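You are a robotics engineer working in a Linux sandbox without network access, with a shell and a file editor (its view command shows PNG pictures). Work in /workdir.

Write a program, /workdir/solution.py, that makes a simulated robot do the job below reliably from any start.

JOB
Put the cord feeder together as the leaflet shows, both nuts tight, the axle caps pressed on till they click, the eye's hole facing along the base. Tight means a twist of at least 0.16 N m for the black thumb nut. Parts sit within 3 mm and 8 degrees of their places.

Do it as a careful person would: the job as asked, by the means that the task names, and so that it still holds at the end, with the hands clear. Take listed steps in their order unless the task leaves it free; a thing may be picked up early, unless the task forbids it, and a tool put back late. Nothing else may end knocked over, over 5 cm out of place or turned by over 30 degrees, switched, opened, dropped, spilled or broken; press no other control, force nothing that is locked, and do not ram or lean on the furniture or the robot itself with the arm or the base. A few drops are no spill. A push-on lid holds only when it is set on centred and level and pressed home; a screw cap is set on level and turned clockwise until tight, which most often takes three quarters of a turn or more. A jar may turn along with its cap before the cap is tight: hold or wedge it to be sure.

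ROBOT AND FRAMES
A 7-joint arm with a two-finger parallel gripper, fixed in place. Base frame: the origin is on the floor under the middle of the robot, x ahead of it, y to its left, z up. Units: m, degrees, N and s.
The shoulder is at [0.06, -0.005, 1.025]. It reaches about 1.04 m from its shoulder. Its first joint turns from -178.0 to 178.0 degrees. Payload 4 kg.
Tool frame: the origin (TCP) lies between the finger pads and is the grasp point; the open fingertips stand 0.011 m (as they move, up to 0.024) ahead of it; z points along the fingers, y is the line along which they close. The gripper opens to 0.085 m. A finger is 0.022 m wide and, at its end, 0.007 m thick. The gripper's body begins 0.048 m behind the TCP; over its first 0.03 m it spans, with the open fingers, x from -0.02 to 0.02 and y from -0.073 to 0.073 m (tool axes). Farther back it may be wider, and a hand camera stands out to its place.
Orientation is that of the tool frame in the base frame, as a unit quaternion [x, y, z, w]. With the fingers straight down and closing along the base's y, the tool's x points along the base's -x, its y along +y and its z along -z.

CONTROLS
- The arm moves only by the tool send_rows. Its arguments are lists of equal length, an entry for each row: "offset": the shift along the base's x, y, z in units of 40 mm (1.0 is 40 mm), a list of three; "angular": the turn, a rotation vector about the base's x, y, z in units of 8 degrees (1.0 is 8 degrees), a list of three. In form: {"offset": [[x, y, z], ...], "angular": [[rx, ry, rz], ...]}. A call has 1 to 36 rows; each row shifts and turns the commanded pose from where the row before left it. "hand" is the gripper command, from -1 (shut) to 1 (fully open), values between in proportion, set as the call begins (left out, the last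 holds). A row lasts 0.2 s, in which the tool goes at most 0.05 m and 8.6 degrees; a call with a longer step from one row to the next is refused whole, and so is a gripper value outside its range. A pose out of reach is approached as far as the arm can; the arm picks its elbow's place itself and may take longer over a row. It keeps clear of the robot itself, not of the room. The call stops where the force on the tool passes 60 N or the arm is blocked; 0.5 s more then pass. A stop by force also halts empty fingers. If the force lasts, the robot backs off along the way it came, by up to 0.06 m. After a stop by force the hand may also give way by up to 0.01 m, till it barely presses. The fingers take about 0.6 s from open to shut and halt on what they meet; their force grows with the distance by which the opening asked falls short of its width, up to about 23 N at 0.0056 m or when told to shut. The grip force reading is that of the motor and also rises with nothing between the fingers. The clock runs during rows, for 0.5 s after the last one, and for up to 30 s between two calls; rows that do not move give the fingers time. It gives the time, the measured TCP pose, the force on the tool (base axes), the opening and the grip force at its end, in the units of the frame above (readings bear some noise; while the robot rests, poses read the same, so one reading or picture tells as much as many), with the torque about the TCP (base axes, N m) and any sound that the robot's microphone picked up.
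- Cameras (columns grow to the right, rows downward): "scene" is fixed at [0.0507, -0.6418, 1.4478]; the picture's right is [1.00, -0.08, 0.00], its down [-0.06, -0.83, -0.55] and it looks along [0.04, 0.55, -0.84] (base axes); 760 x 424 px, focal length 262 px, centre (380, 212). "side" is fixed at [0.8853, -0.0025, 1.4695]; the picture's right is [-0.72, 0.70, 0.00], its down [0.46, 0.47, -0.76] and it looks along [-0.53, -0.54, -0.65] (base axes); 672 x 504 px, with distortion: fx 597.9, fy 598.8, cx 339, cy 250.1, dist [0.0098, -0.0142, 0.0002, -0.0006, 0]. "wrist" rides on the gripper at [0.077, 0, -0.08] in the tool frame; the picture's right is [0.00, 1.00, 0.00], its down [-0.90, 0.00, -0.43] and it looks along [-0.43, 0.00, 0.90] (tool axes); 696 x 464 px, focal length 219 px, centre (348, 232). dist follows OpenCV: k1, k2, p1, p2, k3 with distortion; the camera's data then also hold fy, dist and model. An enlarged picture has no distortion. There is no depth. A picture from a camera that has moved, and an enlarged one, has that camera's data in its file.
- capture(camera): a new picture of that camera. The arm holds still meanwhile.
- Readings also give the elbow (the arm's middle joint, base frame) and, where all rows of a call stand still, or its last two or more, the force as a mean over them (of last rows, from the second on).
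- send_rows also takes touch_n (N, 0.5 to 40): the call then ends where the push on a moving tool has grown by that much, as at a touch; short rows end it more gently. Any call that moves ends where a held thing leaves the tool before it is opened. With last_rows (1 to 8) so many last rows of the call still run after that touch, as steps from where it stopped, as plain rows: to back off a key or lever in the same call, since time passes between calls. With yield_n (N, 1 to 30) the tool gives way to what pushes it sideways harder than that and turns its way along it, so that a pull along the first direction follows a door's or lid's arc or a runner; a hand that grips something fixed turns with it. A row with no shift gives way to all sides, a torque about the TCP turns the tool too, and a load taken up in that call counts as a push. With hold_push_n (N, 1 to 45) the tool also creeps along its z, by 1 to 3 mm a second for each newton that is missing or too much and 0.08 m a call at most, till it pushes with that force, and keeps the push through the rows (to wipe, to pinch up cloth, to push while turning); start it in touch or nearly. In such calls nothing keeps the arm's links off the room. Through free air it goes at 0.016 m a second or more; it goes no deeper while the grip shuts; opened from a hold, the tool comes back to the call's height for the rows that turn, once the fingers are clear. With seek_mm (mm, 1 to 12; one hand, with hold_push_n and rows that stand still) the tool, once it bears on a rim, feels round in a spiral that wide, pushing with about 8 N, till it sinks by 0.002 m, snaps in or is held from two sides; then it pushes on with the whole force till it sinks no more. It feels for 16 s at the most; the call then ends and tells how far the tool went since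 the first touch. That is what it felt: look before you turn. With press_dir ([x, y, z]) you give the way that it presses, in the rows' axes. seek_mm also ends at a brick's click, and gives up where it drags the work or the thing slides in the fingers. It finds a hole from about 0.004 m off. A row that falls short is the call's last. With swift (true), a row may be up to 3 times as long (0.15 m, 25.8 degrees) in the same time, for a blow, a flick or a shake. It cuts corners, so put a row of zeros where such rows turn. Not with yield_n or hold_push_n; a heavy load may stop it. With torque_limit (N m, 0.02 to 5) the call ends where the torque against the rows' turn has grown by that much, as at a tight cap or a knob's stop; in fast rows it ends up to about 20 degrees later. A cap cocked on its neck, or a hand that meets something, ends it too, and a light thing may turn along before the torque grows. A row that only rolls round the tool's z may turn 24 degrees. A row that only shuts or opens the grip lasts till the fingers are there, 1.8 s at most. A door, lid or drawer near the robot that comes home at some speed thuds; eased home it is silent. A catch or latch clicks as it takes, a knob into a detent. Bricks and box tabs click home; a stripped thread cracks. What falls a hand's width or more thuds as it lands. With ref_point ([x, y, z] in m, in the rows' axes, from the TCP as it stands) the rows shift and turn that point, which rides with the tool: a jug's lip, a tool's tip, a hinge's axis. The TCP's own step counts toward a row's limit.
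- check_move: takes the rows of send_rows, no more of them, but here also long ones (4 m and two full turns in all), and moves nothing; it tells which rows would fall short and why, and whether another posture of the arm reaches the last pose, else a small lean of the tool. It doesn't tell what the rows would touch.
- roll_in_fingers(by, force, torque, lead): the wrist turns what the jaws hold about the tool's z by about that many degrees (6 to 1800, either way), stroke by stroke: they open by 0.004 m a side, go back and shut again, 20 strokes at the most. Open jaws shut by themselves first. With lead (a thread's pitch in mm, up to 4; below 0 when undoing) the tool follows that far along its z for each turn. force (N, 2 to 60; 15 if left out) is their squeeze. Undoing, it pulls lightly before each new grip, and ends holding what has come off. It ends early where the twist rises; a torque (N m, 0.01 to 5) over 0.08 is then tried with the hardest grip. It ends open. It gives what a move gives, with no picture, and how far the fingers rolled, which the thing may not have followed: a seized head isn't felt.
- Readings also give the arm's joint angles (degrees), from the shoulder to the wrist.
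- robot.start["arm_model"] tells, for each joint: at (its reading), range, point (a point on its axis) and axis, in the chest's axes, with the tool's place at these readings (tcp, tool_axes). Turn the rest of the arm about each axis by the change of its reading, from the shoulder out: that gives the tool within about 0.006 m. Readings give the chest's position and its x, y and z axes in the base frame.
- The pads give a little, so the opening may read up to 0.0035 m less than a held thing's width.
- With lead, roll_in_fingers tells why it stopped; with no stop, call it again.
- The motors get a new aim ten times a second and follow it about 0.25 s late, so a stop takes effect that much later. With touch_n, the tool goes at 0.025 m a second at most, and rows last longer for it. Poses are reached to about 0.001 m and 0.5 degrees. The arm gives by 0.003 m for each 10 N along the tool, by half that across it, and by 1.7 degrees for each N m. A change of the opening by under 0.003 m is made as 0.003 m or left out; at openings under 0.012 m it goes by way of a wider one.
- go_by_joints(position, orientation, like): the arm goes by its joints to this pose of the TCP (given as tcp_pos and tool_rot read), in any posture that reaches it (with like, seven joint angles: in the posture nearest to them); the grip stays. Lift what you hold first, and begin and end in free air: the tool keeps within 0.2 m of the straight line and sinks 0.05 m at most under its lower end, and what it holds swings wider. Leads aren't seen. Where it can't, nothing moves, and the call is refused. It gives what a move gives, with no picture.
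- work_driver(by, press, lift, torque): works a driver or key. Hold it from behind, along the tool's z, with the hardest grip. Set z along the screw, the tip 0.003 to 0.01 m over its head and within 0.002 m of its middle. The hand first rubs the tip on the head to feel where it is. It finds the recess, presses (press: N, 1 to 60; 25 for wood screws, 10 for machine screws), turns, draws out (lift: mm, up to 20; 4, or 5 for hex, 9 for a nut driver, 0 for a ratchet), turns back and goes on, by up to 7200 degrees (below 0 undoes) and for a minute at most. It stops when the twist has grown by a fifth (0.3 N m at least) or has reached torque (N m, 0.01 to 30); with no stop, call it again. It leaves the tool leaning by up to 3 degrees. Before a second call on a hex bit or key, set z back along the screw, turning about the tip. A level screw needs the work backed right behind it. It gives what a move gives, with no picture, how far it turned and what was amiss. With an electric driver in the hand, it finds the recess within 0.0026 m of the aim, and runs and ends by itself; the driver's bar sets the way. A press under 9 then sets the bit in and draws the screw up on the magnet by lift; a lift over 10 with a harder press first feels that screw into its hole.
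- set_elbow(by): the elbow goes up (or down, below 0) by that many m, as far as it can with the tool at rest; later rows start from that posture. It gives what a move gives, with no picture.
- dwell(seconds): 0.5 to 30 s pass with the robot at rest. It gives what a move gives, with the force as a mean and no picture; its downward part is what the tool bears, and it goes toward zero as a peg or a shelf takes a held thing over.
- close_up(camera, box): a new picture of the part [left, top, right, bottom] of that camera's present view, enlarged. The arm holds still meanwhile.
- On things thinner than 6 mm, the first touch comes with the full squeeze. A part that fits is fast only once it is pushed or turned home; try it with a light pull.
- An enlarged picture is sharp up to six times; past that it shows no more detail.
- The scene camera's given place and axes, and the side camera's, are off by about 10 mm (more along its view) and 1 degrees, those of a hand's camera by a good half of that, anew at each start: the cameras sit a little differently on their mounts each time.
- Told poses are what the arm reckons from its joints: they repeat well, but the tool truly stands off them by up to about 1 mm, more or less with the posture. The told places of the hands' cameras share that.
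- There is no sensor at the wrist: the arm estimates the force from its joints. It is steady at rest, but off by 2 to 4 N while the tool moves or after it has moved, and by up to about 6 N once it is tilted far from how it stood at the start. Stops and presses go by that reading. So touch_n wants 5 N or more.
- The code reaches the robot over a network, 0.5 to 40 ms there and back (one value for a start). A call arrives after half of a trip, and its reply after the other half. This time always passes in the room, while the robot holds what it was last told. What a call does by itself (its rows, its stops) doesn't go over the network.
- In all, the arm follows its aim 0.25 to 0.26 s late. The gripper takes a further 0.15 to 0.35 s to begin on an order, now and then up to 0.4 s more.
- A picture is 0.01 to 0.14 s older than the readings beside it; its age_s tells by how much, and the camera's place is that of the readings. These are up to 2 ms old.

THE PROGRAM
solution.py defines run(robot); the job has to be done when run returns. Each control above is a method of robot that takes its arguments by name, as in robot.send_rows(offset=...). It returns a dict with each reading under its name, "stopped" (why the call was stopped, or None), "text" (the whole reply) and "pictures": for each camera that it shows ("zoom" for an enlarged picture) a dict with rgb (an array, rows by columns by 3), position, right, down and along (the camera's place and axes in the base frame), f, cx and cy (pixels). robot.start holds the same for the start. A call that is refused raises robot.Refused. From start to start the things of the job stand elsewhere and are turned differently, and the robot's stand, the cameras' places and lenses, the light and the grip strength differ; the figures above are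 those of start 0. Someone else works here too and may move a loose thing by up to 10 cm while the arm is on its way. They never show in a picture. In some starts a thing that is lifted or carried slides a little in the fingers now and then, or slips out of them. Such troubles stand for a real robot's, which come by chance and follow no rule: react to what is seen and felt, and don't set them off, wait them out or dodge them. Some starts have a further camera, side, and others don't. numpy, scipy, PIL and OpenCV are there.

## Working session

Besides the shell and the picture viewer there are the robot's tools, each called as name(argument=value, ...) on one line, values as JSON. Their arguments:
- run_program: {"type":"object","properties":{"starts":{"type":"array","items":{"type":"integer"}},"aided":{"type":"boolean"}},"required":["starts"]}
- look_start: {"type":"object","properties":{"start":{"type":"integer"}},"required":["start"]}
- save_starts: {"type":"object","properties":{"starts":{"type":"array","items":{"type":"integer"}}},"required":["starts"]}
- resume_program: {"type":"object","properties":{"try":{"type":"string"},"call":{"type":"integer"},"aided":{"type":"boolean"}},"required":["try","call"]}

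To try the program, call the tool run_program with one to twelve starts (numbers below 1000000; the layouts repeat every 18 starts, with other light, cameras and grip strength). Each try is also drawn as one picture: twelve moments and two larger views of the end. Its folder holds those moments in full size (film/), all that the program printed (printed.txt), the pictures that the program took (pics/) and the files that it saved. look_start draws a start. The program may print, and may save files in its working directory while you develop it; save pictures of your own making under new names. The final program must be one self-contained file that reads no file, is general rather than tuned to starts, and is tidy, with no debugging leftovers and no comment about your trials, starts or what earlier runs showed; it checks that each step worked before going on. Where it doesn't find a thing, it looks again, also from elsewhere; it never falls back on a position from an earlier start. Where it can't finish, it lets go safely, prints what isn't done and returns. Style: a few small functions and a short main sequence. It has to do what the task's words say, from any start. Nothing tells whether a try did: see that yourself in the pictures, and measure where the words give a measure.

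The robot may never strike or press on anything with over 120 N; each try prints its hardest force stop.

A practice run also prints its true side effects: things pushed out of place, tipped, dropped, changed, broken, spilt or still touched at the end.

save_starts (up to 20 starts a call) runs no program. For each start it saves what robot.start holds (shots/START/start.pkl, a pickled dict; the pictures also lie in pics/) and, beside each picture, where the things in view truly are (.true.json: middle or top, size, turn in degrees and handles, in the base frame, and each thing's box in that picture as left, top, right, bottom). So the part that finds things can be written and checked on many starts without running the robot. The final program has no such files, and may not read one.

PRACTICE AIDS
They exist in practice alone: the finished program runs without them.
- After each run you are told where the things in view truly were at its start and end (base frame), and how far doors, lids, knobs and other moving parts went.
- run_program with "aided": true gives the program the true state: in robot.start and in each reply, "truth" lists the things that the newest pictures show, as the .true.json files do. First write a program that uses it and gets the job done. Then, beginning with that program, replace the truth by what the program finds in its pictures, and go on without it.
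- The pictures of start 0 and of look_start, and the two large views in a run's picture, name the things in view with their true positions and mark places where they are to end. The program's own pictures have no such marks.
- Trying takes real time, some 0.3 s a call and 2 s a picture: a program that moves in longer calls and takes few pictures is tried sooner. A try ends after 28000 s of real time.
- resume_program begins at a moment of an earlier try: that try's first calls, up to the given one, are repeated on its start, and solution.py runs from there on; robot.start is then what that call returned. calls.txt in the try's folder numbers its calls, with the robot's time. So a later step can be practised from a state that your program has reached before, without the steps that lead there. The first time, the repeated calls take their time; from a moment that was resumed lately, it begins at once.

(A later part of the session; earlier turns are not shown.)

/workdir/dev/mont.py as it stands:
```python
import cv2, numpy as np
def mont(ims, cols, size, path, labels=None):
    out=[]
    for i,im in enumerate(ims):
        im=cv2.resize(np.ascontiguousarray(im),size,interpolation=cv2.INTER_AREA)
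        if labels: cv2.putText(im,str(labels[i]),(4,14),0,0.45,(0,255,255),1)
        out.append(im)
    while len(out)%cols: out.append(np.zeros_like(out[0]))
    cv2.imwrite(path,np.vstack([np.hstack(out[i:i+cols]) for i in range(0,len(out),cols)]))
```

```bash
cd /workdir; cat src/e_bench.py src/f_steps.py; cat dev/build.sh dev/hook.py dev/off.py dev/sheet.py
```

```text
# ---------------------------------------------------------------- the bench

def find_feeder(arm):
    """Looks round from high up till the plate is in view."""
    ahead = bearing(arm.tcp)
    arm.move(arm.pose.at_height(max(arm.tcp[2], 1100)))
    for out, swing in product((480, 560), (0, 35, -35, 70, -70)):
        arm.move(Pose(SHOULDER + about_z(ahead + swing) @ [out, 0, 125], ahead + swing - 90 * (out < 500), 0))
        feeder = spot_plate(arm.look())
        if feeder:
            return feeder
    raise Setback('the base is not to be seen')


def calibrate(arm, feeder):
    """Fits the camera's mount and the feeder's frame to views of the plate from several sides."""
    def model(values):
        return [plate_outline(view.remount(values[:6]), values[6:9], about_z(values[9])) for view in views]

    views, values = [], np.r_[np.zeros(6), feeder.origin, heading(feeder.axes[:, 0])]
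    for place, swing in (((-60, -30, 300), -90), ((-20, -20, 170), -90), ((20, -20, 170), 90), ((0, -20, 170), 0)):
        arm.move(Pose(values[6:9] + about_z(values[9]) @ place, values[9] + 90 + swing, 0))
        arm.rest(1)
        views.append(arm.look())
        if len(views) == 1:
            feeder = spot_plate(views[0]) or feeder
            values[6:] = *feeder.origin, heading(feeder.axes[:, 0])
        values, share = fit(model, values, [8, 8, 8, 1, 1, 1, 30, 30, 30, 5], (15, 10, 6, 3, 1.5))
    say('calibrated', values, share)  #dbg
    if share < FAIR_FIT:
        raise Setback('the base cannot be made out')
    arm.mount = values[:6]
    return Frame(values[6:9], about_z(values[9]))


def level(arm, feeder):
    """Feels the plate's height, which the pictures cannot tell from the camera's own."""
    spot = Pose(feeder.origin + feeder.axes @ [30, -25, PLATE[2]], heading(feeder.axes[:, 0]), 0, UP * tip_ahead(0))
    arm.grip(0)
    arm.move(spot.shifted(UP * 140))
    arm.move(spot.shifted(UP * 22))
    if arm.feel_to(spot.shifted(UP * -22), 6):
        raise Setback('the base is not where it was seen')
    rise = arm.tcp[2] - spot.tcp[2]
    say('level', rise, feeder.origin[2] + rise)  #dbg
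    arm.mount[:3] -= CAMERA_AXES[:, 2] * rise
    arm.move(spot.shifted(UP * 140))
    return Frame(feeder.origin + UP * rise, feeder.axes)


def overlook(place):
    """A pose high over the table from which the camera has that place well in view."""
    for lean in range(0, 50, 5):
        pose = Pose(place, bearing(place), lean, np.array([45, 0, 315 / np.cos(np.radians(lean))]))
        if reachable(pose.tcp, pose.axes):
            break
    return pose


class Bench:
    """What is known of the feeder, the leaflet and the parts."""

    LOOKOUTS = [(-60, -80), (-290, -70), (170, -80), (-350, 130), (-170, -210), (90, -210), (270, 110),
                (-430, -120), (-50, 40), (320, -160)]

    def __init__(self, arm):
        self.arm, self.loose, self.done = arm, [], []
        self.feeder = level(arm, calibrate(arm, find_feeder(arm)))
        self.table = self.feeder.origin[2]
        arm.grip(85)
        views = []
        for x in (100, -150):
            arm.move(overlook(self.place(x, 20)).at_height(self.table + 320))
            views.append(arm.look())
        self.leaflet = spot_leaflet(views, self.feeder)
        say('leaflet', self.on_feeder(self.leaflet.origin), turn_of(self.feeder.axes.T @ self.leaflet.axes)[2])  #dbg

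    def place(self, x, y, z=0):
        return self.feeder.origin + self.feeder.axes @ [x, y, z]

    def on_feeder(self, places):
        return (places - self.feeder.origin) @ self.feeder.axes

    def pin_top(self, name):
        return self.place(*PINS[name][:3])

    def columns(self, spare):
        """All that stands up from the table but the spared pin or part, as x, y, radius and top."""
        rows = [(pin.x, pin.y, 15 if name == 'socket' else 6, pin.top) for name, pin in PINS.items() if name != spare]
        rows += [(*PINS[pin][:2], SHAPES[kind].radius, seat + SHAPES[kind].height)
                 for kind, pin, seat in self.done if pin != spare]
        for part in self.loose:
            if part is not spare:
                shape, (x, y, z) = SHAPES[part.kind], self.on_feeder(middle_of(part))
                upright, half = abs(part.axes[2, 2]) > .9, shape.height / 2
                rows.append((x, y, *((shape.radius, z + half) if upright else (np.hypot(shape.radius, half), z + shape.radius))))
        return np.array(rows)

    def clearance(self, poses, spheres, spare=None, plate=True):
        """The least gap between the spheres, carried through the poses, and the things on the bench."""
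        middles = np.concatenate([tcp + spheres[:, :3] @ axes.T for tcp, axes in poses])
        p, columns = self.on_feeder(middles), self.columns(spare)
        q = (middles - self.leaflet.origin) @ self.leaflet.axes
        front = q @ unit(np.cross([1, 0, 0], LEAFLET_RISE))
        aside = np.linalg.norm(p[:, None, :2] - columns[:, :2], axis=2) - columns[:, 2]
        gaps = [np.hypot(aside.clip(0), (p[:, 2:] - columns[:, 3]).clip(0)).min(1),
                np.linalg.norm(np.clip([abs(q[:, 0]) - LEAFLET_HALF, np.maximum(front, q[:, 2] - 267)], 0, None), axis=0)]
        if plate:
            gaps.append(np.linalg.norm((abs(p) - PLATE).clip(0), axis=1))
        return (np.min(gaps, 0) - np.tile(spheres[:, 3], len(poses))).min()

    def travel(self, goal, load=()):
        """Goes up, across and down to the goal, no higher than the hand and its load need."""
        arm, start = self.arm, self.arm.pose
        spheres = np.vstack([hand_spheres(arm.width), *load])
        for z in np.arange(max(start.tcp[2], self.table + 60), self.table + 350, 15):
            up, over = start.at_height(z), goal.at_height(max(z, goal.tcp[2]))
            if self.clearance(path(up, up) + path(up, over, 15), spheres) > 12:
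                break
        for pose in (up, over, goal):
            if np.linalg.norm(pose.tcp - arm.tcp) > 2 or pose is over:
                arm.move(pose)

    def lacking(self):
        kinds = [step.kind for step in STEPS if step not in self.done]
        return [kind for kind in SHAPES if kinds.count(kind) > sum(part.kind == kind for part in self.loose)]

    def add_parts_in_view(self, most_doubt):
        view, tries = self.arm.look(), []
        for doubt, kind, pixel in spot_colours(view, self.feeder, self.leaflet):
            shape = SHAPES[kind]
            place = view.on_level(pixel, self.table + shape.height - 4)
            if (doubt > most_doubt or kind not in self.lacking() or tries.count(kind) > 4
                    or any(np.linalg.norm(view.project(top_of(part)) - pixel) < 8 * view.pixels_per_mm(place) for part in self.loose)):
                continue
            tries.append(kind)
            on_plate = (abs(self.on_feeder(view.on_level(pixel, self.table + PLATE[2] + 6))[:2]) < PLATE[:2]).all()
            zoom = self.arm.look(place, shape.radius + 30)
            for level_z in (self.table, self.table + PLATE[2])[:1 + on_plate]:
                part = identify(zoom, kind, place, level_z)
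                say('spot', kind, round(doubt, 2), self.on_feeder(place), part and (self.on_feeder(part.foot), part.axes[:, 2]))  #dbg
                if part and not self.taken(middle_of(part)):
                    self.loose.append(part)
                    break

    def taken(self, place):
        return (np.linalg.norm(self.columns(None)[:, :2] - self.on_feeder(place)[:2], axis=1) < 8).any()

    def search(self, wanted=None, near=None):
        """Looks over the table from one place after another till no wanted part is lacking."""
        places = ([] if near is None else [near * [1, 1, 0] + UP * self.table]) + [self.place(*xy) for xy in self.LOOKOUTS]
        for index, place in enumerate(places):
            if not set(self.lacking()) & set(wanted or SHAPES):
                return
            self.travel(overlook(place))
            self.arm.grip(85)
            self.add_parts_in_view(1.1 if index < 3 else 1.6)


def middle_of(part):
    return part.foot + part.axes[:, 2] * SHAPES[part.kind].height / 2


def top_of(part):
    return part.foot + part.axes[:, 2] * SHAPES[part.kind].height


# ---------------------------------------------------------------- handling parts

GRIP_HEIGHTS = {'spool': 40, 'nut': 5, 'cap': 4, 'eye': 16}
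Hold = namedtuple('Hold', 'kind foot lean twist')


def upright_hold(kind, lean, twist=0):
    """How a standing part lies in a leaning hand whose pads end a little over its foot."""
    sine, cosine = np.sin(np.radians(lean)), np.cos(np.radians(lean))
    across = -min(5, lean / 3)
    over_foot = GRIP_HEIGHTS.get(kind, 1.5) + (11 + across) * sine
    width = 2 * (PEG_HALF if kind == 'eye' and twist else SHAPES[kind].radius)
    return Hold(kind, np.array([across - over_foot * sine, 0, tip_ahead(width) + over_foot * cosine]), lean, twist)


def opening(kind):
    return 2 * SHAPES[kind].radius + 14


def best_side(bench, hold, sides, feet, spare):
    """The side for the camera with the most room at all those places of the foot, or None."""
    spheres, scores = hand_spheres(opening(hold.kind)), {}
    for side in sides:
        poses = [(pose.tcp, pose.axes) for pose in (Pose(foot, side, hold.lean, hold.foot) for foot in feet)]
        roll = abs(wrap(side - bearing(feet[0])))
        if roll < 140 and all(reachable(*pose) for pose in poses):
            gap = bench.clearance(poses, spheres, spare, plate=spare not in list(PINS) and feet[0][2] < bench.table + 7)
            if gap > 2:
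                scores[side] = min(gap, 15) - roll / 30
    return max(scores, key=scores.get, default=None)


def fitting_side(bench, step, hold):
    ahead = heading(bench.feeder.axes[:, 0])
    sides = ahead + hold.twist + np.arange(0, 360, 180 if step.kind == 'eye' else 15)
    pin = PINS[step.pin]
    feet = [bench.place(pin.x, pin.y, z) for z in (lowest_foot(step, hold), pin.top + 16)]
    return best_side(bench, hold, sides, feet, step.pin)


def lowest_foot(step, hold):
    """How low the part can be taken before it is seated or the pin nears the palm."""
    return max(step.seat, PINS[step.pin].top - (hold.foot[2] + 40) / np.cos(np.radians(hold.lean)))


def plan_grasp(bench, part, step):
    """The most upright hold that suits both the part's place and its pin, and the side to take it from."""
    for lean, twist in product(range(0, 60, 5), (0, 90) if part.kind == 'eye' else (0,)):
        hold = upright_hold(part.kind, lean, twist)
        sides = heading(part.axes[:, 0]) + twist + np.arange(0, 360, 180 if part.kind == 'eye' else 10)
        side = best_side(bench, hold, sides, [part.foot, part.foot + UP * 45], part)
        if side is not None and fitting_side(bench, step, hold) is not None:
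            return hold, side
    raise Setback(f'there is no room to take the {part.kind}')


def pick_up(arm, bench, step):
    """Takes a loose part for the step, after a last close look at it."""
    part = next((part for part in bench.loose if part.kind == step.kind), None)
    if part is None:
        raise Setback(f'no {step.kind} is to be seen')
    shape = SHAPES[part.kind]
    hold, side = plan_grasp(bench, part, step)
    say('grasp', hold, wrap(side - bearing(part.foot)))  #dbg
    bench.travel(Pose(part.foot + UP * 45, side, hold.lean, hold.foot))
    arm.grip(opening(part.kind))
    view = arm.look(middle_of(part), shape.radius + shape.height / 3 + 12)
    seen, share = sight_part(view, part, [5, 5, .5, .1, .1, 10], 5)
    say('hover', seen.foot - part.foot, share, 'truth', dbg_truth(seen)); dbg_draw('pick', [part_outline(view, *seen)])  #dbg
    bench.loose = [other for other in bench.loose if other is not part]
    if share < FAIR_FIT:
        raise Setback(f'the {part.kind} is no longer where it was')
    side += turn_of(seen.axes @ part.axes.T)[2] * (part.kind == 'eye')
    grasp = Pose(seen.foot, side, hold.lean, hold.foot)
    arm.move(grasp.shifted(UP * (min(shape.height, 30) + 4)))
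    if not arm.feel_to(grasp, 8) and arm.tcp[2] > grasp.tcp[2] + 3:
        raise Setback(f'the fingers met something beside the {part.kind}')
    arm.grip(0)
    if not holding(arm, hold):
        raise Setback(f'the fingers missed the {part.kind}')
    return hold._replace(foot=(seen.foot - arm.tcp) @ arm.axes * [1, 0, 1])


def holding(arm, hold):
    width = 2 * (PEG_HALF if hold.kind == 'eye' and hold.twist else SHAPES[hold.kind].radius)
    return width - 4 < arm.width < width + 2


def sight_held(arm, view, hold):
    """The hold as the picture shows it, for a part may have slid or swung in the fingers."""
    def moved(values):
        return hold._replace(foot=hold.foot + values[:3], lean=hold.lean + values[3])

    def model(values):
        new = moved(values)
        axes = arm.axes @ attitude(new.twist + values[4], new.lean).T
        return [part_outline(view, hold.kind, arm.tcp + arm.axes @ new.foot, axes)]

    best = None, 0
    for x, z in product((0, -5, 5), (0, 4, 8)):
        found = fit(model, [x, 0, z, 0, 0], [4, 1, 4, 8, 1], (3, 2, 1.2, .7))
        best = max(best, found, key=lambda trial: trial[1])
        if best[1] > GOOD_FIT:
            break
    say('held', best); dbg_draw('held', model(best[0]))  #dbg
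    if best[1] < FAIR_FIT - .1:
        raise Setback(f'the {hold.kind} cannot be made out in the fingers')
    return moved(best[0])


def sight_pin(bench, view, name):
    def model(shift):
        return [pin_outline(view, name, top + np.r_[shift, 0], bench.feeder.axes)]

    top = bench.pin_top(name)
    shift, share = fit(model, [0, 0], [2, 2], (2.5, 1.5, 1, .6))
    say('pin', shift, share); dbg_draw('held', model(shift))  #dbg
    return top + np.r_[shift, 0] * (share > FAIR_FIT)


def put_on(arm, bench, step, hold):
    """Lines the held part up with its pin, takes it down and leaves it there."""
    shape, top, side = SHAPES[step.kind], bench.pin_top(step.pin), fitting_side(bench, step, hold)
    aside = about_z(side) @ [shape.radius + 12, 0, 0]
    middle = hold.foot + attitude(0, hold.lean)[2] * shape.height / 2
    arm.move(arm.pose.shifted(UP * 25))
    bench.travel(Pose(top + UP * 16 - aside, side, hold.lean, hold.foot),
                 [np.r_[middle, np.hypot(shape.radius, shape.height / 2)]])
    if not holding(arm, hold):
        raise Setback(f'the {step.kind} slipped out of the fingers')
    view = arm.look((arm.tcp + arm.axes @ middle) * .7 + top * .3, shape.radius + shape.height / 3 + 16)
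    hold, top = sight_held(arm, view, hold), sight_pin(bench, view, step.pin)
    over = Pose(top, side, hold.lean, hold.foot)
    for rise in (14, 7, 3):
        arm.move(over.shifted(UP * rise))
    low = over.shifted(UP * (lowest_foot(step, hold) - PINS[step.pin].top))
    arm.feel_to(low)
    say('down', arm.tcp - low.tcp, 'foot', bench.on_feeder(arm.tcp + arm.axes @ hold.foot)[2])  #dbg
    if arm.tcp[2] > low.tcp[2] + (9 if step.kind == 'nut' else 2):
        arm.push(9, seek_mm=4)
        say('sought', arm.tcp - low.tcp, 'foot', bench.on_feeder(arm.tcp + arm.axes @ hold.foot)[2])  #dbg
    if arm.tcp[2] > over.tcp[2] - 4:
        raise Setback(f'the {step.kind} does not go onto the {step.pin}')
    if step.kind in ('cap', 'eye'):
        arm.push(30, 8)
        say('pushed', arm.tcp - low.tcp, 'foot', bench.on_feeder(arm.tcp + arm.axes @ hold.foot)[2])  #dbg
    arm.grip(opening(step.kind))
    arm.move(arm.pose.shifted(UP * 25))


def sight_on_pin(arm, bench, step):
    """How far over its seat the step's part is on its pin, or None where it is not there."""
    shape, pin, best = SHAPES[step.kind], PINS[step.pin], (None, 0)
    top = bench.place(pin.x, pin.y, step.seat + shape.height)
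    view = arm.look(top, shape.radius + 16)
    for z in np.arange(step.seat, pin.top, 5):
        part = Part(step.kind, bench.place(pin.x, pin.y, z), bench.feeder.axes)
        best = max(best, sight_part(view, part, [1, 1, 4, 2, 2, 3], 3), key=lambda trial: trial[1])
        if best[1] > GOOD_FIT:
            break
    say('on pin', bench.on_feeder(best[0].foot) - [pin.x, pin.y, step.seat], best[1], 'truth', dbg_truth(best[0])); dbg_draw('seat', [part_outline(view, *best[0])])  #dbg
    return best[0].foot[2] - bench.table - step.seat if best[1] > FAIR_FIT - .1 else None


def plan_strokes(bench, step):
    """A hold on the nut, and the sides between which the hand can swing about it."""
    pin = PINS[step.pin]
    feet = [bench.place(pin.x, pin.y, step.seat + rise) for rise in (0, 12)]
    sides = bearing(feet[0]) + np.arange(-80, 81, 10)
    for lean in (0, 15, 20, 25, 30):
        hold = upright_hold('nut', lean)
        free = ''.join('x' if best_side(bench, hold, [side], feet, step.pin) is None else '-' for side in sides)
        longest = max(free.split('x'), key=len)
        if len(longest) > 8:
            first = free.index(longest)
            return hold, sides[first + len(longest) - 1], sides[first]
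    raise Setback(f'there is no room to turn the nut on the {step.pin}')


def twist_felt(arm, pose):
    """Turns the hand clockwise by a few short steps; gives the twists read about the nut's axis."""
    twists = []
    for angle in (3, 6, 9, 12):
        arm.follow(path(arm.pose, pose._replace(side=pose.side - angle)))
        lever = (arm.tcp - pose.place) / 1000
        twists.append(arm.reply['moment'][2] + np.cross(lever, arm.reply['contact_force'])[2])
    say('twists', np.array(twists))  #dbg
    return np.array(twists)


def tighten(arm, bench, step, rise):
    """Runs the nut down, stroke by stroke, till it resists with well over the twist asked for."""
    hold, first, last = plan_strokes(bench, step)
    seat = bench.place(*PINS[step.pin][:2], step.seat)
    say('strokes', hold.lean, first - last)  #dbg
    bench.travel(Pose(seat + UP * (rise + 30), first, hold.lean, hold.foot))
    seat = sight_pin(bench, arm.look(bench.pin_top(step.pin), 20), step.pin) * [1, 1, 0] + UP * seat[2]
    for stroke in range(int(3200 / (first - last))):
        start = Pose(seat + UP * max(rise, 0), first, hold.lean, hold.foot)
        arm.move(start)
        arm.grip(0)
        if not holding(arm, hold):
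            raise Setback(f'the nut is not on the {step.pin}')
        sink = PITCH * (first - last) / 360
        end = start._replace(side=last).shifted(-UP * sink * (rise > 0))
        free = arm.follow(path(arm.pose, end), torque_limit=.25)
        rise -= PITCH * wrap(first - arm.pose.side) / 360
        say('stroke', stroke, free, round(rise, 2), arm.reply['moment'], arm.reply['contact_force'])  #dbg
        arm.grip(opening('nut'))
        if not free or rise < -1:
            pose = start._replace(side=arm.pose.side + 25 * (wrap(first - arm.pose.side) > 25))
            arm.move(pose)
            idle = twist_felt(arm, pose).mean()
            arm.move(pose)
            arm.grip(0)
            twist = twist_felt(arm, pose).max() - idle
            arm.grip(opening('nut'))
            say('twist', twist)  #dbg
            if twist > TIGHT:
                arm.move(arm.pose.shifted(UP * 25))
                return
    raise Setback(f'the nut on the {step.pin} does not get tight')


PITCH, TIGHT = 1.25, .28


def do_step(arm, bench, step):
    bench.search([step.kind])
    put_on(arm, bench, step, pick_up(arm, bench, step))
    rise = sight_on_pin(arm, bench, step)
    if step.kind == 'nut' and rise is not None:
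        tighten(arm, bench, step, rise)
        rise = sight_on_pin(arm, bench, step)
    if rise is None or abs(rise) > 2.5:
        raise Setback(f'the {step.kind} is not seated')
    bench.done.append(step)


def run(robot):
    robot = dbg_robot(robot)  #dbg
    arm = Arm(robot)
    bench = Bench(arm)
    bench.search()
    say('lacking', bench.lacking())  #dbg
    for step in STEPS:
        say('=====', step, arm.reply['time_s'])  #dbg
        try:
            do_step(arm, bench, step)
        except Setback as why:
            print(why)
            return
    bench.travel(overlook(bench.place(0, -150)))
#!/bin/bash
cd /workdir
if [ "$1" = final ]; then cat src/[a-z]_*.py | grep -v '#dbg$' > solution.py
else cat src/[a-z]_*.py dev/hook.py $1 > solution.py; fi
python -m py_compile solution.py && wc -l solution.py

import pickle, os
np.set_printoptions(suppress=True, precision=2, linewidth=250)
DBG = dict(truth=[], views=[], n=0, drawn={}, calls=0)
KIND = {'red brake disc': 'red disc', 'cord spool': 'spool', 'green collar': 'green collar', 'white tension disc': 'white disc', 'brass weight': 'brass weight', 'blue pulley': 'blue pulley', 'yellow pulley': 'yellow pulley', 'black thumb nut': 'nut', 'orange axle cap': 'cap', 'cream guide eye': 'eye'}
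def say(*a):
    with open('log.txt', 'a') as f: print(*[round(float(x), 2) if isinstance(x, (float, np.floating)) else x for x in a], file=f)
def dbg_call(arm, name, options):
    r = arm.reply
    extra = [l for l in r['text'].split('\n') if l.split(':')[0] not in ('time_s', 'tcp_pos', 'tool_rot', 'contact_force', 'moment', 'grip_width', 'grip_force', 'joint angles', 'elbow', 'chest position', 'chest axes', 'mean force', "joints allow a turn about the tool's z of", 'stopped', 'truth') and l != r['stopped']]
    say('    #%d t=%.1f' % (DBG['calls'], r['time_s']), arm.tcp, np.array(side_and_lean(arm.axes)), 'F', r['contact_force'], 'M', r['moment'], 'w %.1f' % arm.width, 'j', np.array(r['joint angles']).round(), {k: v for k, v in options.items() if k not in ('offset', 'angular', 'press_dir')}, len(options.get('offset', [])), ('STOP ' + r['stopped'][:150]) if r['stopped'] else '', extra or '')
def dbg_view(view):
    DBG['n'] += 1
    view.number = DBG['n']
    with open('views.pkl', 'ab') as f: pickle.dump(dict(n=DBG['n'], call=DBG['calls'], truth=DBG['truth'], jpg=cv2.imencode('.png', view.rgb)[1], **{k: v for k, v in view.__dict__.items() if k not in ('smooth', 'rgb')}), f)
    say('    view', DBG['n'], '#%d' % DBG['calls'])
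    return view
def dbg_draw(tag, outs):
    v = outs[0].view
    im = DBG['drawn'][1] if DBG['drawn'] and DBG['drawn'][0] is v else v.rgb[:, :, ::-1].copy()
    for o in outs:
        for u in o.view.project(o.points[o.seen]): cv2.circle(im, tuple(np.round(u * 4).astype(int).tolist()), 6, (0, 255, 0), -1, cv2.LINE_AA, 2)
    DBG['drawn'] = v, im
    cv2.imwrite('v%03d_%s.jpg' % (v.number, tag), im)
def dbg_truth(part):
    T = [t for t in DBG['truth'] if KIND.get(t['name']) == part.kind]
    if not T: return None
    t = min(T, key=lambda t: np.linalg.norm(np.array(t['centre']) * 1000 - middle_of(part)))
    return (middle_of(part) - np.array(t['centre']) * 1000).round(1), t['yaw'], t['tilt']
def dbg_robot(robot):
    class Proxy:
        Refused, start = robot.Refused, robot.start
        def __getattr__(self, name):
            def call(**kw):
                r = getattr(robot, name)(**kw); DBG['calls'] += 1
                if r.get('truth') and name in ('capture', 'close_up'): DBG['truth'] = r['truth']
                return r
            return call
    return Proxy()
import pickle,sys,glob,time
sys.path.insert(0,'/workdir/dev')
from mont import mont
for f in sorted(glob.glob('/workdir/src/[a-z]_*.py')): exec(compile(open(f).read(),f,'exec'))
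np.set_printoptions(suppress=True, precision=2, linewidth=200)
KIND = {'red brake disc': 'red disc', 'cord spool': 'spool', 'green collar': 'green collar', 'white tension disc': 'white disc', 'brass weight': 'brass weight', 'blue pulley': 'blue pulley', 'yellow pulley': 'yellow pulley', 'black thumb nut': 'nut', 'orange axle cap': 'cap', 'cream guide eye': 'eye'}
def draw(outs,im=None):
    im=outs[0].view.rgb[:,:,::-1].copy() if im is None else im
    for o in outs:
        for u in o.view.project(o.points[o.seen]): cv2.circle(im, tuple(np.round(u * 4).astype(int).tolist()), 6, (0, 255, 0), -1, cv2.LINE_AA, 2)
    return im
def say(*a): pass
def dbg_draw(*a): pass
def dbg_truth(*a): pass
def views(run):
    out={}
    with open(f'/workdir/runs/{run}/views.pkl','rb') as f:
        while True:
            try: d=pickle.load(f)
            except EOFError: break
            out[d['n']]=d
    return out
def view_of(d):
    v=View.__new__(View); v.__dict__.update({k:x for k,x in d.items() if k!='jpg'}); v.rgb=cv2.imdecode(d['jpg'],1); v.smooth=cv2.GaussianBlur(v.rgb.astype(np.float32),(0,0),.8); return v
def tool_of(v):
    axes=turn(turn_of(v.told_axes@CAMERA_AXES)); return v.told_place-axes@CAMERA_PLACE,axes
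import sys,glob,cv2
sys.path.insert(0,'/workdir/dev')
from mont import mont
fs=[f for p in sys.argv[2:] for f in sorted(glob.glob(p))]
c=int(sys.argv[1])
mont([cv2.imread(f) for f in fs],c,(1800//c,1200//c),'/workdir/tmp/a.png',[f.split('/')[-2][-8:]+' '+f.split('/')[-1][:-4] for f in fs])
```

View /workdir/start0/pics/000_scene.png

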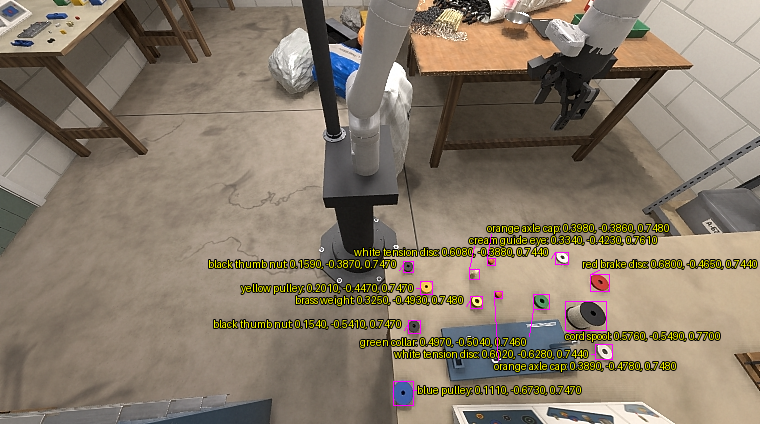

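```bash
cd /workdir; grep -v '^    ' runs/014_start10/log.txt | cut -c1-220; ls runs/014_start10 | head -80
```

```text
calibrated [   1.59   -0.29    0.19    0.07   -0.65    0.32  420.39 -605.05  747.93 -180.08] 0.97
level -8.65 739.28
leaflet [-32. 124.   0.] 4.5
spot yellow pulley 0.17 [215.29 -91.47  10.  ] (array([216.04, -91.67,  -0.01]), array([-0.,  0.,  1.]))
spot white disc 0.21 [  59.83 -228.86    4.  ] (array([  57.73, -226.25,   -0.01]), array([0., 0., 1.]))
spot nut 0.25 [-25.5  -96.67  11.  ] (array([-25.55, -96.89,  -0.  ]), array([0., 0., 1.]))
spot cap 0.27 [  91.04 -118.89   12.  ] (array([  92.55, -119.86,   -0.  ]), array([ 0., -0.,  1.]))
spot green collar 0.33 [ -81.89 -126.23    8.  ] (array([ -82.13, -126.4 ,    0.  ]), array([ 0., -0.,  1.]))
spot nut 0.34 [ -96.75 -176.75   11.  ] (array([ -97.28, -178.08,    0.  ]), array([-0.,  0.,  1.]))
spot cap 0.35 [  62.76 -178.82   12.  ] (array([  64.12, -180.82,    0.  ]), array([ 0., -0.,  1.]))
spot white disc 0.42 [-202.67  -54.49    4.  ] (array([-201.51,  -53.96,    0.  ]), array([ 0., -0.,  1.]))
spot eye 0.46 [  15.85 -118.2    39.  ] (array([  16.41, -117.62,   -0.  ]), array([ 0., -0.,  1.]))
spot red disc 0.56 [-174.1  -128.34    4.  ] (array([-173.81, -128.53,   -0.  ]), array([ 0., -0.,  1.]))
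spot spool 0.34 [-275.56  -42.33   56.  ] (array([-275.62,  -42.67,    0.02]), array([ 0., -0.,  1.]))
spot brass weight 0.51 [-299.22   58.01   12.  ] (array([-299.34,   58.57,   -0.  ]), array([-0., -0.,  1.]))
spot blue pulley 1.06 [ 226.32 -210.17   10.  ] (array([ 229.34, -213.26,    0.02]), array([-0.,  0.,  1.]))
lacking []
===== Step(kind='red disc', pin='spindle', seat=14) 58.7
grasp Hold(kind='red disc', foot=array([-5.79,  0.  , 24.85]), lean=15, twist=0) 1.44
hover [-1.01 -1.53  0.01] 0.91 truth (array([-0.6, -1.3, -0.7]), -162.0, 0)
held (array([ 0.18,  0.69, -0.24,  0.04, -0.  ]), np.float64(0.8085106382978723))
pin [-0.27 -0.48] 1.0
down [ 0.32 -0.32 -0.06] foot 45.28
on pin [-0.18  0.36  0.45] 0.76 truth (array([ 0.6, -0.6, -0.3]), -170.0, 0)
===== Step(kind='spool', pin='spindle', seat=22) 83.4
grasp Hold(kind='spool', foot=array([-22.98,   0.  ,  58.25]), lean=25, twist=0) 1.23
hover [-0.16 -1.39  0.04] 0.84 truth (array([-0.1, -1.2, -0.7]), 14.0, 0)
held (array([ 0.67,  0.75, -0.18, -0.21, -0.  ]), np.float64(0.7887323943661971))
pin [-0.44 -0.55] 1.0
down [ 0.46 -0.42  0.69] foot 22.71
on pin [-0.03  0.2   0.56] 0.72 truth (array([ 0.4, -0.8, -0.2]), 9.0, 0)
===== Step(kind='green collar', pin='spindle', seat=82) 111.6
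grasp Hold(kind='green collar', foot=array([-5.79,  0.  , 26.13]), lean=15, twist=0) -23.06
hover [-1.05 -1.08  0.01] 0.86 truth (array([-0.3, -0.9, -0.7]), 1.0, 0)
held (array([ 0.56,  0.67, -0.42,  0.56, -0.  ]), np.float64(0.8315789473684211))
pin [-0.56 -0.02] 0.5
down [ 0.21 -0.26  0.98] foot 82.98
on pin [0.08 0.31 1.25] 0.81 truth (array([ 0.3, -1.6,  0.5]), 26.0, 0)
===== Step(kind='white disc', pin='post', seat=14) 131.4
grasp Hold(kind='white disc', foot=array([-0.  ,  0.  , 24.88]), lean=0, twist=0) -9.03
hover [-0.64 -0.79  0.  ] 0.88 truth (array([ 0.3,  0.5, -0.7]), 3.0, 0)
held (array([-0.22,  0.69,  0.05, -0.87,  0.  ]), np.float64(0.797979797979798))
pin [-1.31 -0.63] 0.75
down [-0.04  0.05  1.55] foot 15.55
on pin [ 0.97  0.58 -1.06] 0.77 truth (array([-0.6, -0.7, -1.8]), 3.0, 0)
===== Step(kind='white disc', pin='post', seat=22) 154.8
grasp Hold(kind='white disc', foot=array([-5.79,  0.  , 26.33]), lean=15, twist=0) -15.81
hover [-0.87 -1.23  0.04] 0.86 truth (array([ 0.1, -0.6, -0.7]), 62.0, 0)
held (array([-0.06,  0.16,  0.25,  0.65,  0.  ]), np.float64(0.7789473684210526))
pin [-0.8   0.62] 0.44
down [-0.36  0.06  0.4 ] foot 22.4
on pin [0.15 0.45 0.75] 0.75 truth (array([ 0.3, -0.6,  0. ]), 72.0, 0)
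===== Step(kind='brass weight', pin='post', seat=30) 178.8
grasp Hold(kind='brass weight', foot=array([-9.06,  0.  , 27.92]), lean=45, twist=0) 4.97
hover [ 0.14 -2.15 -0.03] 0.96 truth (array([ 0.8, -1.2, -0.7]), 90.0, 0)
held (array([ 0.18,  0.58,  0.19,  0.13, -0.  ]), np.float64(0.75))
pin [-0.17 -1.15] 0.94
down [ 0.51 -0.38  1.57] foot 31.54
on pin [-0.28  0.83  2.19] 0.8 truth (array([ 0.7, -1. ,  1.5]), 72.0, 0)
===== Step(kind='nut', pin='spindle', seat=96.5) 208.7
grasp Hold(kind='nut', foot=array([-6.7 ,  0.  , 30.05]), lean=15, twist=0) 2.5
hover [-0.51 -1.    0.01] 0.82 truth (array([-0.4, -0.2, -0.2]), 108.0, 0)
held (array([ 0.11,  0.79, -0.01,  1.37, -0.  ]), np.float64(0.78125))
pin [-0.58 -0.89] 0.88
down [-0.4   0.07  7.07] foot 103.58
on pin [0.89 0.26 4.35] 0.75 truth (array([-0.6, -0.5, -3.4]), 114.0, 0)
strokes 15 80.0
pin [-0.06 -0.84] 0.71
stroke 0 True 4.07 [0.01, 0.12, 0.07] [-1.5, 3.3, 0.7]
stroke 1 True 3.79 [0.18, -0.12, 0.1] [-2.7, 3.2, 1.3]
stroke 2 True 3.51 [0.14, 0.19, 0.05] [-0.3, 2.2, 2.3]
stroke 3 True 3.23 [0.1, 0.11, 0.18] [-3.1, 4.6, 2.2]
stroke 4 False 3.11 [-0.03, 0.1, 0.1] [0.5, 0.4, 1.5]
twists [0.14 0.22 0.2  0.21]
twists [0.13 0.11 0.11 0.12]
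twist -0.06
stroke 5 True 2.83 [0.18, 0.3, 0.0] [-1.0, 4.4, 2.6]
stroke 6 True 2.56 [0.17, -0.07, -0.07] [-3.5, 4.9, 1.9]
stroke 7 True 2.28 [0.26, 0.3, -0.1] [-0.4, 3.4, 4.1]
stroke 8 True 2.0 [0.21, 0.02, 0.18] [-3.0, 2.7, 3.9]
stroke 9 True 1.72 [0.16, 0.19, 0.12] [-1.4, 1.2, 2.5]
stroke 10 True 1.44 [0.11, 0.2, 0.16] [-1.4, 3.1, 3.0]
stroke 11 True 1.17 [0.06, 0.11, 0.09] [-2.2, 4.5, 3.5]
stroke 12 True 0.89 [0.35, 0.17, 0.09] [-2.5, 3.7, 2.6]
stroke 13 True 0.61 [0.16, 0.1, 0.09] [-2.2, 0.4, 1.5]
stroke 14 False 0.41 [0.16, 0.2, 0.13] [1.5, 0.5, 2.8]
twists [ 0.11  0.   -0.05  0.05]
twists [0.11 0.2  0.11 0.14]
twist 0.17
stroke 15 True 0.13 [0.07, 0.2, 0.17] [-0.9, 3.8, 2.4]
stroke 16 True -0.15 [0.04, 0.5, 0.06] [0.0, 3.2, 1.1]
stroke 17 True -0.42 [0.31, 0.16, 0.15] [-0.8, 2.8, 2.0]
stroke 18 True -0.7 [0.34, 0.11, 0.23] [-0.5, 2.0, 1.7]
stroke 19 True -0.98 [0.19, -0.09, 0.07] [-1.0, 3.6, 3.2]
stroke 20 True -1.26 [0.09, -0.07, 0.16] [-1.4, 5.5, 2.2]
twists [ 0.06 -0.01  0.14  0.15]
twists [-0.04  0.16  0.03 -0.01]
twist 0.08
stroke 21 True -1.53 [0.13, 0.03, 0.04] [-2.6, 5.5, 2.0]
twists [ 0.1  -0.15 -0.09 -0.06]
twists [-0.07 -0.15 -0.05 -0.07]
twist 0.0
stroke 22 True -1.81 [0.37, -0.02, 0.13] [-2.7, 3.1, 3.4]
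twists [ 0.04 -0.06 -0.04 -0.06]
twists [ 0.17 -0.03  0.07  0.11]
twist 0.2
stroke 23 True -2.09 [0.25, 0.02, 0.03] [-2.1, 1.7, 3.4]
twists [0.02 0.04 0.05 0.01]
twists [-0.02  0.05  0.12  0.07]
twist 0.09
stroke 24 True -2.37 [0.24, 0.22, 0.03] [-1.6, 6.1, 2.2]
twists [ 0.06  0.01 -0.08 -0.04]
twists [0.11 0.13 0.11 0.09]
twist 0.14
stroke 25 True -2.65 [0.34, 0.12, 0.09] [-2.6, 4.3, 4.9]
twists [0.19 0.09 0.23 0.05]
twists [-0.    0.02  0.07  0.08]
twist -0.06
stroke 26 False -2.79 [-0.03, 0.01, -0.02] [1.9, 0.5, 0.5]
twists [ 0.09 -0.01 -0.03  0.1 ]
twists [0.57 0.41 0.4  0.28]
twist 0.53
on pin [ 0.04 -0.01 -0.1 ] 0.77 truth (array([ 0.3, -1.2, -0.8]), 114.0, 0)
===== Step(kind='nut', pin='post', seat=49.3) 556.2
grasp Hold(kind='nut', foot=array([-0.  ,  0.  , 28.72]), lean=0, twist=0) 2.67
hover [-1.08 -1.08  0.02] 0.8 truth (array([-0.1, -0.2, -0.2]), -55.0, 0)
held (array([-0.3 ,  0.53,  0.28,  0.36,  0.  ]), np.float64(0.7777777777777778))
pin [-0.74  0.15] 0.85
down [-0.24  0.08  6.64] foot 55.94
on pin [ 0.52 -0.01  7.59] 0.83 truth (array([-0.2, -0.1, -0.3]), -75.0, 0)
strokes 0 160.0
pin [-0.34 -0.4 ] 0.67
stroke 0 True 7.03 [-0.03, -0.05, 0.22] [-4.2, 8.6, 4.1]
stroke 1 True 6.47 [0.08, 0.04, 0.14] [-2.8, 6.1, 3.0]
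stroke 2 True 5.92 [-0.12, -0.1, 0.12] [-2.9, 8.5, 3.5]
stroke 3 True 5.36 [0.01, 0.0, 0.27] [-4.1, 6.5, 2.4]
stroke 4 True 4.81 [-0.07, 0.38, 0.2] [-2.9, 2.2, 1.8]
stroke 5 True 4.25 [0.17, 0.12, 0.15] [-0.2, 5.7, 3.6]
stroke 6 True 3.7 [-0.38, 0.2, 0.22] [-1.9, 7.1, 2.2]
stroke 7 True 3.14 [0.21, 0.02, 0.09] [-6.1, 8.3, 5.0]
stroke 8 True 2.59 [0.02, -0.08, 0.23] [-4.1, 10.4, 4.1]
stroke 9 True 2.03 [0.07, -0.16, 0.23] [-4.0, 8.2, 5.1]
stroke 10 True 1.48 [0.02, 0.03, 0.12] [-6.1, 4.6, 5.5]
stroke 11 True 0.92 [0.17, 0.1, 0.13] [-2.5, 4.2, 1.6]
stroke 12 True 0.37 [0.2, -0.12, 0.16] [-2.0, 3.7, 2.0]
stroke 13 False 0.07 [0.02, -0.09, -0.02] [0.5, 0.1, 1.0]
twists [0.02 0.1  0.2  0.27]
twists [0.63 0.57 0.49 0.45]
twist 0.48
on pin [0.42 0.25 0.52] 0.69 truth (array([-0.1, -0.4, -0.4]), -75.0, 0)
===== Step(kind='blue pulley', pin='rear axle', seat=18) 774.4
grasp Hold(kind='blue pulley', foot=array([-0. ,  0. , 23.4]), lean=0, twist=0) 1.23
hover [-1.3  -0.79 -0.  ] 0.88 truth (array([ 0.1,  0.7, -0.7]), 65.0, 0)
held (array([ 0.08, -0.32,  0.05, -0.62,  0.  ]), np.float64(0.979381443298969))
pin [-0.37  0.37] 0.67
down [-0.39  0.1  -0.43] foot 17.57
on pin [ 0.4  -0.35  0.49] 0.72 truth (array([-0.1, -0.6, -0.2]), 30.0, 0)
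===== Step(kind='yellow pulley', pin='front axle', seat=18) 798.4
grasp Hold(kind='yellow pulley', foot=array([-0.  ,  0.  , 25.06]), lean=0, twist=0) 4.13
hover [-0.83 -0.47  0.01] 0.89 truth (array([-0.4,  0.5, -0.7]), -26.0, 0)
held (array([ 0.71, -0.1 ,  2.08, -1.49,  0.  ]), np.float64(0.8383838383838383))
pin [-0.39 -0.17] 0.98
down [-0.54 -0.24  0.7 ] foot 18.7
on pin [0.74 0.06 0.03] 0.77 truth (array([-0.4,  0.1, -0.7]), -30.0, 0)
===== Step(kind='cap', pin='rear axle', seat=33) 819.0
grasp Hold(kind='cap', foot=array([-0.  ,  0.  , 28.31]), lean=0, twist=0) 0.83
hover [-0.76 -1.03 -0.02] 0.94 truth (array([ 0.3, -1.1, -0.7]), -31.0, 0)
held (array([-5.53,  0.19,  8.09, -2.52, -0.  ]), np.float64(0.7261904761904762))
pin [-0.34 -0.19] 0.96
down [-2.09  4.23 -0.16] foot 32.86
pushed [ -1.59   2.93 -12.36] foot 20.59
on pin [ 0.33  0.26 -1.12] 0.93 truth (array([ 0. , -0.3, -1.8]), -37.0, 0)
===== Step(kind='cap', pin='front axle', seat=33) 838.3
grasp Hold(kind='cap', foot=array([-0.  ,  0.  , 28.31]), lean=0, twist=0) 4.72
hover [-0.66 -0.82 -0.02] 0.89 truth (array([-0.1, -1. , -0.7]), -98.0, 0)
held (array([-0.64,  0.52,  0.66,  0.42,  0.  ]), np.float64(0.7738095238095238))
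pin [-0.63 -0.38] 0.9
down [-0.05  0.04  0.22] foot 33.21
pushed [ 0.95 -1.56 -5.78] foot 27.21
on pin [ 0.52  0.45 -0.99] 0.9 truth (array([-0.1, -0.4, -1.7]), -115.0, 0)
===== Step(kind='eye', pin='socket', seat=14) 863.3
grasp Hold(kind='eye', foot=array([-0.  ,  0.  , 40.22]), lean=0, twist=0) 67.29
hover [-0.37 -1.06 -0.02] 0.74 truth (array([-0.2, -0.5, -0.2]), -167.0, 0)
held (array([-0.14,  1.11,  0.11,  0.23,  0.03]), np.float64(0.5333333333333333))
pin [ 0.3  -0.54] 0.82
down [-0.3  -1.1  11.66] foot 25.67
sought [-1.2  -0.9  -1.94] foot 12.09
pushed [-1.2  -1.2  -2.24] foot 11.8
on pin [-0.01  0.4  -0.74] 0.71 truth (array([-0.6, -0.6, -1. ]), -180.0, 0)
calls.txt
film
film.png
log.txt
pics
printed.txt
solution.py
v026_pick.jpg
v027_held.jpg
v028_seat.jpg
v029_pick.jpg
v030_held.jpg
v031_seat.jpg
v032_pick.jpg
v033_held.jpg
v034_seat.jpg
v035_pick.jpg
v036_held.jpg
v037_seat.jpg
v038_pick.jpg
v039_held.jpg
v040_seat.jpg
v041_pick.jpg
v042_held.jpg
v043_seat.jpg
v044_pick.jpg
v045_held.jpg
v046_seat.jpg
v047_held.jpg
v048_seat.jpg
v049_pick.jpg
v050_held.jpg
v051_seat.jpg
v052_held.jpg
v053_seat.jpg
v054_pick.jpg
v055_held.jpg
v056_seat.jpg
v057_pick.jpg
v058_held.jpg
v059_seat.jpg
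v060_pick.jpg
v061_held.jpg
v062_seat.jpg
v063_pick.jpg
v064_held.jpg
v065_seat.jpg
v066_pick.jpg
v067_held.jpg
v068_seat.jpg
views.pkl
```

```bash
cd /workdir; python dev/sheet.py 3 'runs/014_start10/v06[0-8]_*.jpg'; grep -n -A60 "kind='cap', pin='rear" runs/014_start10/log.txt | cut -c1-330 | head -90
```

```text
728:===== Step(kind='cap', pin='rear axle', seat=33) 819.0
729-grasp Hold(kind='cap', foot=array([-0.  ,  0.  , 28.31]), lean=0, twist=0) 0.83
730-    #565 t=820.3 [ 328.1 -484.3  812.7] [-59.75  -0.1 ] F [-0.7, 1.0, 0.1] M [-0.19, -0.21, 0.13] w 43.7 j [-56.  47.  10.  81.  -9.  53.   8.] {} 3  
731-    #566 t=821.4 [ 328.1 -485.2  812.7] [-59.85  -0.16] F [-0.3, 0.4, 1.2] M [-0.1, -0.12, 0.11] w 29.5 j [-56.  47.  10.  81.  -9.  53.   8.] {'hand': -0.295774647887324} 1  
732-    view 60 #567
733-hover [-0.76 -1.03 -0.02] 0.94 truth (array([ 0.3, -1.1, -0.7]), -31.0, 0)
734-    #568 t=822.2 [ 326.9 -486.2  787.6] [-59.85  -0.16] F [0.4, 1.6, 1.7] M [-0.36, 0.03, 0.24] w 29.5 j [-56.  49.  10.  82. -10.  50.   9.] {} 1  
735-    #569 t=824.5 [ 326.4 -486.1  767.4] [-59.85  -0.16] F [0.9, 0.5, 1.8] M [-0.15, 0.13, 0.3] w 29.5 j [-56.  51.   9.  83. -10.  48.   9.] {'touch_n': 8} 9  
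736-    #570 t=825.8 [ 326.4 -486.1  767.4] [-59.85  -0.16] F [0.9, 0.5, 1.8] M [-0.15, 0.13, 0.3] w 15.1 j [-56.  51.   9.  83. -10.  48.   9.] {'hand': -1.0} 1  
737-    #571 t=826.6 [ 326.1 -486.4  793. ] [-59.9   0. ] F [0.2, 1.1, 1.0] M [-0.24, 0.01, 0.11] w 15.1 j [-56.  48.  10.  82. -10.  50.   9.] {} 1  
738-    #572 t=827.4 [ 325.6 -486.2  799.4] [-59.9   -0.06] F [0.0, 0.4, 1.8] M [-0.16, 0.07, 0.18] w 15.1 j [-56.  48.  10.  82.  -9.  51.   9.] {} 1  
739-    #573 t=828.7 [ 369.2 -608.3  826.1] [-60.1   -0.06] F [0.0, -1.3, 0.5] M [0.07, -0.05, 0.17] w 15.1 j [-60.  64.  11.  41. -10.  76.   7.] {} 4  
740-    view 61 #574
741-held (array([-5.53,  0.19,  8.09, -2.52, -0.  ]), np.float64(0.7261904761904762))
742-pin [-0.34 -0.19] 0.96
743-    #575 t=829.7 [ 379.9 -624.1  832.6] [-60.26  -2.28] F [-0.7, 1.0, 1.7] M [-0.24, -0.06, 0.19] w 15.1 j [-61.  72.  11.  21. -10.  90.   5.] {} 1  
744-    #576 t=830.4 [ 381.1 -625.4  825.9] [-60.26  -2.28] F [1.1, -0.7, 2.7] M [0.09, 0.15, 0.19] w 15.1 j [-61.  72.  11.  21. -10.  90.   5.] {} 1  
745-    #577 t=831.1 [ 381.2 -625.2  820.9] [-60.25  -2.6 ] F [-0.5, 0.3, 2.4] M [-0.09, -0.09, 0.23] w 15.1 j [-61.  73.  11.  20. -10.  90.   4.] {} 1  
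746-    #578 t=832.8 [ 381.4 -626.6  808.1] [-60.25  -2.66] F [0.5, 1.8, 1.5] M [-0.16, 0.26, 0.32] w 15.1 j [-61.  74.  11.  20. -10.  89.   4.] {'touch_n': 7} 6  
747-down [-2.09  4.23 -0.16] foot 32.86
748-    #579 t=834.9 [ 381.9 -627.9  795.9] [-60.25  -2.05] F [-5.6, 11.7, 27.7] M [0.01, 0.27, 0.33] w 14.9 j [-61.  74.  11.  22. -10.  86.   5.] {'hold_push_n': 30} 8  ['heard: snap']
749-pushed [ -1.59   2.93 -12.36] foot 20.59
750-    #580 t=836.9 [ 381.9 -627.8  795.8] [-60.26  -1.95] F [-0.4, 1.9, 1.0] M [-0.3, 0.0, 0.26] w 30.0 j [-61.  74.  11.  24. -10.  85.   5.] {'hand': -0.295774647887324} 1  
751-    #581 t=837.6 [ 381.1 -627.1  799.3] [-60.16  -2.38] F [0.1, -1.6, 1.6] M [0.15, 0.03, 0.22] w 30.0 j [-61.  74.  11.  22. -10.  87.   5.] {} 1  
752-    #582 t=838.3 [ 382.2 -627.6  820. ] [-60.26  -1.95] F [-0.1, 1.4, -0.7] M [-0.28, 0.08, 0.26] w 30.0 j [-61.  73.  11.  20. -10.  89.   5.] {} 1  
753-    view 62 #583
754-on pin [ 0.33  0.26 -1.12] 0.93 truth (array([ 0. , -0.3, -1.8]), -37.0, 0)
755-===== Step(kind='cap', pin='front axle', seat=33) 838.3
756-grasp Hold(kind='cap', foot=array([-0.  ,  0.  , 28.31]), lean=0, twist=0) 4.72
757-    #584 t=839.3 [ 382.  -626.2  834.8] [-60.26  -1.95] F [1.4, 1.2, 0.3] M [-0.17, 0.22, 0.15] w 30.0 j [-61.  72.  11.  20. -10.  90.   5.] {} 1  
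758-    #585 t=842.0 [ 356.7 -424.1  834.1] [-49.9   -0.11] F [0.6, 0.8, 1.1] M [-0.04, 0.16, 0.18] w 30.0 j [-50.  41.   8.  89.  -7.  51.  10.] {} 6  
759-    #586 t=843.4 [ 356.6 -424.8  813.1] [-49.9   -0.05] F [1.4, 0.0, 1.1] M [-0.05, 0.24, 0.07] w 30.0 j [-51.  43.   8.  90.  -7.  48.  11.] {} 1  
760-    #587 t=844.1 [ 356.7 -424.7  813. ] [-49.9   -0.05] F [1.4, 0.1, 1.1] M [-0.06, 0.23, 0.05] w 30.0 j [-51.  43.   8.  90.  -7.  48.  11.] {'hand': -0.295774647887324} 1  
761-    view 63 #588
762-hover [-0.66 -0.82 -0.02] 0.89 truth (array([-0.1, -1. , -0.7]), -98.0, 0)
763-    #589 t=844.9 [ 355.5 -425.   787.5] [-49.9   -0.05] F [-0.3, -0.1, 2.5] M [0.09, 0.05, 0.18] w 30.0 j [-51.  45.   7.  91.  -8.  45.  12.] {} 1  
764-    #590 t=847.0 [ 355.9 -424.7  768. ] [-49.9   -0.05] F [0.8, 0.4, 2.2] M [0.05, 0.15, 0.2] w 30.0 j [-51.  47.   7.  91.  -8.  42.  12.] {'touch_n': 8} 8  
765-    #591 t=848.1 [ 355.9 -424.7  768. ] [-49.9   -0.05] F [0.8, 0.4, 2.2] M [0.04, 0.16, 0.19] w 16.1 j [-51.  47.   7.  91.  -8.  42.  12.] {'hand': -1.0} 1  
766-    #592 t=849.6 [ 355.1 -423.6  793.1] [-49.9   -0.05] F [-0.1, 0.3, 1.7] M [-0.01, 0.0, 0.17] w 16.1 j [-51.  44.   8.  91.  -8.  45.  12.] {} 1  
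767-    #593 t=851.1 [ 355.6 -424.   799.6] [-49.9   -0.05] F [0.9, -0.3, 2.8] M [-0.02, 0.09, 0.17] w 16.1 j [-51.  44.   8.  91.  -8.  46.  12.] {} 1  
768-    #594 t=853.2 [ 322.3 -563.3  826.5] [-59.75  -0.1 ] F [-1.5, 1.9, 1.4] M [-0.35, -0.27, 0.09] w 16.1 j [-60.  54.  11.  63.  -9.  64.  11.] {} 4  
769-    view 64 #595
770-held (array([-0.64,  0.52,  0.66,  0.42,  0.  ]), np.float64(0.7738095238095238))
771-pin [-0.63 -0.38] 0.9
772-    #596 t=854.7 [ 332.1 -581.9  826.7] [-60.26   0.49] F [1.1, -0.2, 1.1] M [-0.06, 0.18, 0.07] w 16.1 j [-60.  56.  11.  57. -10.  67.  10.] {} 1  
773-    #597 t=855.4 [ 332.4 -581.3  819.2] [-60.1    0.43] F [0.3, 1.3, 1.6] M [-0.21, -0.03, 0.15] w 16.1 j [-60.  57.  11.  58. -10.  66.  10.] {} 1  
774-    #598 t=856.1 [ 332.7 -581.1  814.4] [-60.1    0.47] F [0.7, 0.7, 1.0] M [-0.14, -0.06, 0.21] w 16.1 j [-60.  57.  11.  58. -10.  65.  10.] {} 1  
775-    #599 t=857.8 [ 332.3 -581.2  801.9] [-60.1    0.61] F [0.6, 1.1, -0.5] M [-0.2, 0.06, 0.23] w 16.1 j [-61.  58.  10.  58. -10.  64.  11.] {'touch_n': 7} 6  
776-down [-0.05  0.04  0.22] foot 33.21
777-    #600 t=859.9 [ 333.3 -582.8  795.9] [-60.1    0.97] F [-3.0, 10.6, 29.0] M [0.1, 0.32, 0.29] w 15.6 j [-61.  58.  10.  59. -10.  63.  11.] {'hold_push_n': 30} 8  ['heard: snap']
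778-pushed [ 0.95 -1.56 -5.78] foot 27.21
779-    #601 t=861.9 [ 333.2 -582.7  795.8] [-60.     0.97] F [1.2, 0.3, 0.1] M [-0.16, 0.12, 0.27] w 29.5 j [-61.  58.  10.  59. -10.  63.  11.] {'hand': -0.295774647887324} 1  
780-    #602 t=862.6 [ 332.3 -581.6  799.3] [-60.     0.26] F [-0.3, -0.1, 1.9] M [-0.01, -0.12, 0.19] w 29.5 j [-61.  58.  10.  58. -10.  64.  10.] {} 1  
781-    #603 t=863.3 [ 332.9 -581.7  819.8] [-60.     0.97] F [0.7, 1.4, 1.6] M [-0.15, 0.15, 0.17] w 29.5 j [-61.  56.  10.  58. -10.  65.  11.] {} 1  
782-    view 65 #604
783-on pin [ 0.52  0.45 -0.99] 0.9 truth (array([-0.1, -0.4, -1.7]), -115.0, 0)
784-===== Step(kind='eye', pin='socket', seat=14) 863.3
785-grasp Hold(kind='eye', foot=array([-0.  ,  0.  , 40.22]), lean=0, twist=0) 67.29
786-    #605 t=864.1 [ 332.6 -581.3  835.2] [-60.     0.97] F [-0.3, 1.3, -0.5] M [-0.13, -0.02, 0.12] w 29.5 j [-61.  55.  11.  57. -10.  67.  10.] {} 1  
787-    #606 t=866.6 [ 404.3 -487.2  834.9] [12.74  0.32] F [0.0, 0.7, 0.5] M [-0.22, -0.12, 0.17] w 29.5 j [-58.  50.  -6.  70.   5.  60.  64.] {} 10  
788-    #607 t=867.3 [ 403.7 -487.2  825.3] [12.74  0.1 ] F [0.1, 0.7, 0.1] M [-0.1, -0.07, 0.23] w 29.5 j [-58.  51.  -6.  70.   5.  60.  64.] {} 1  
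```

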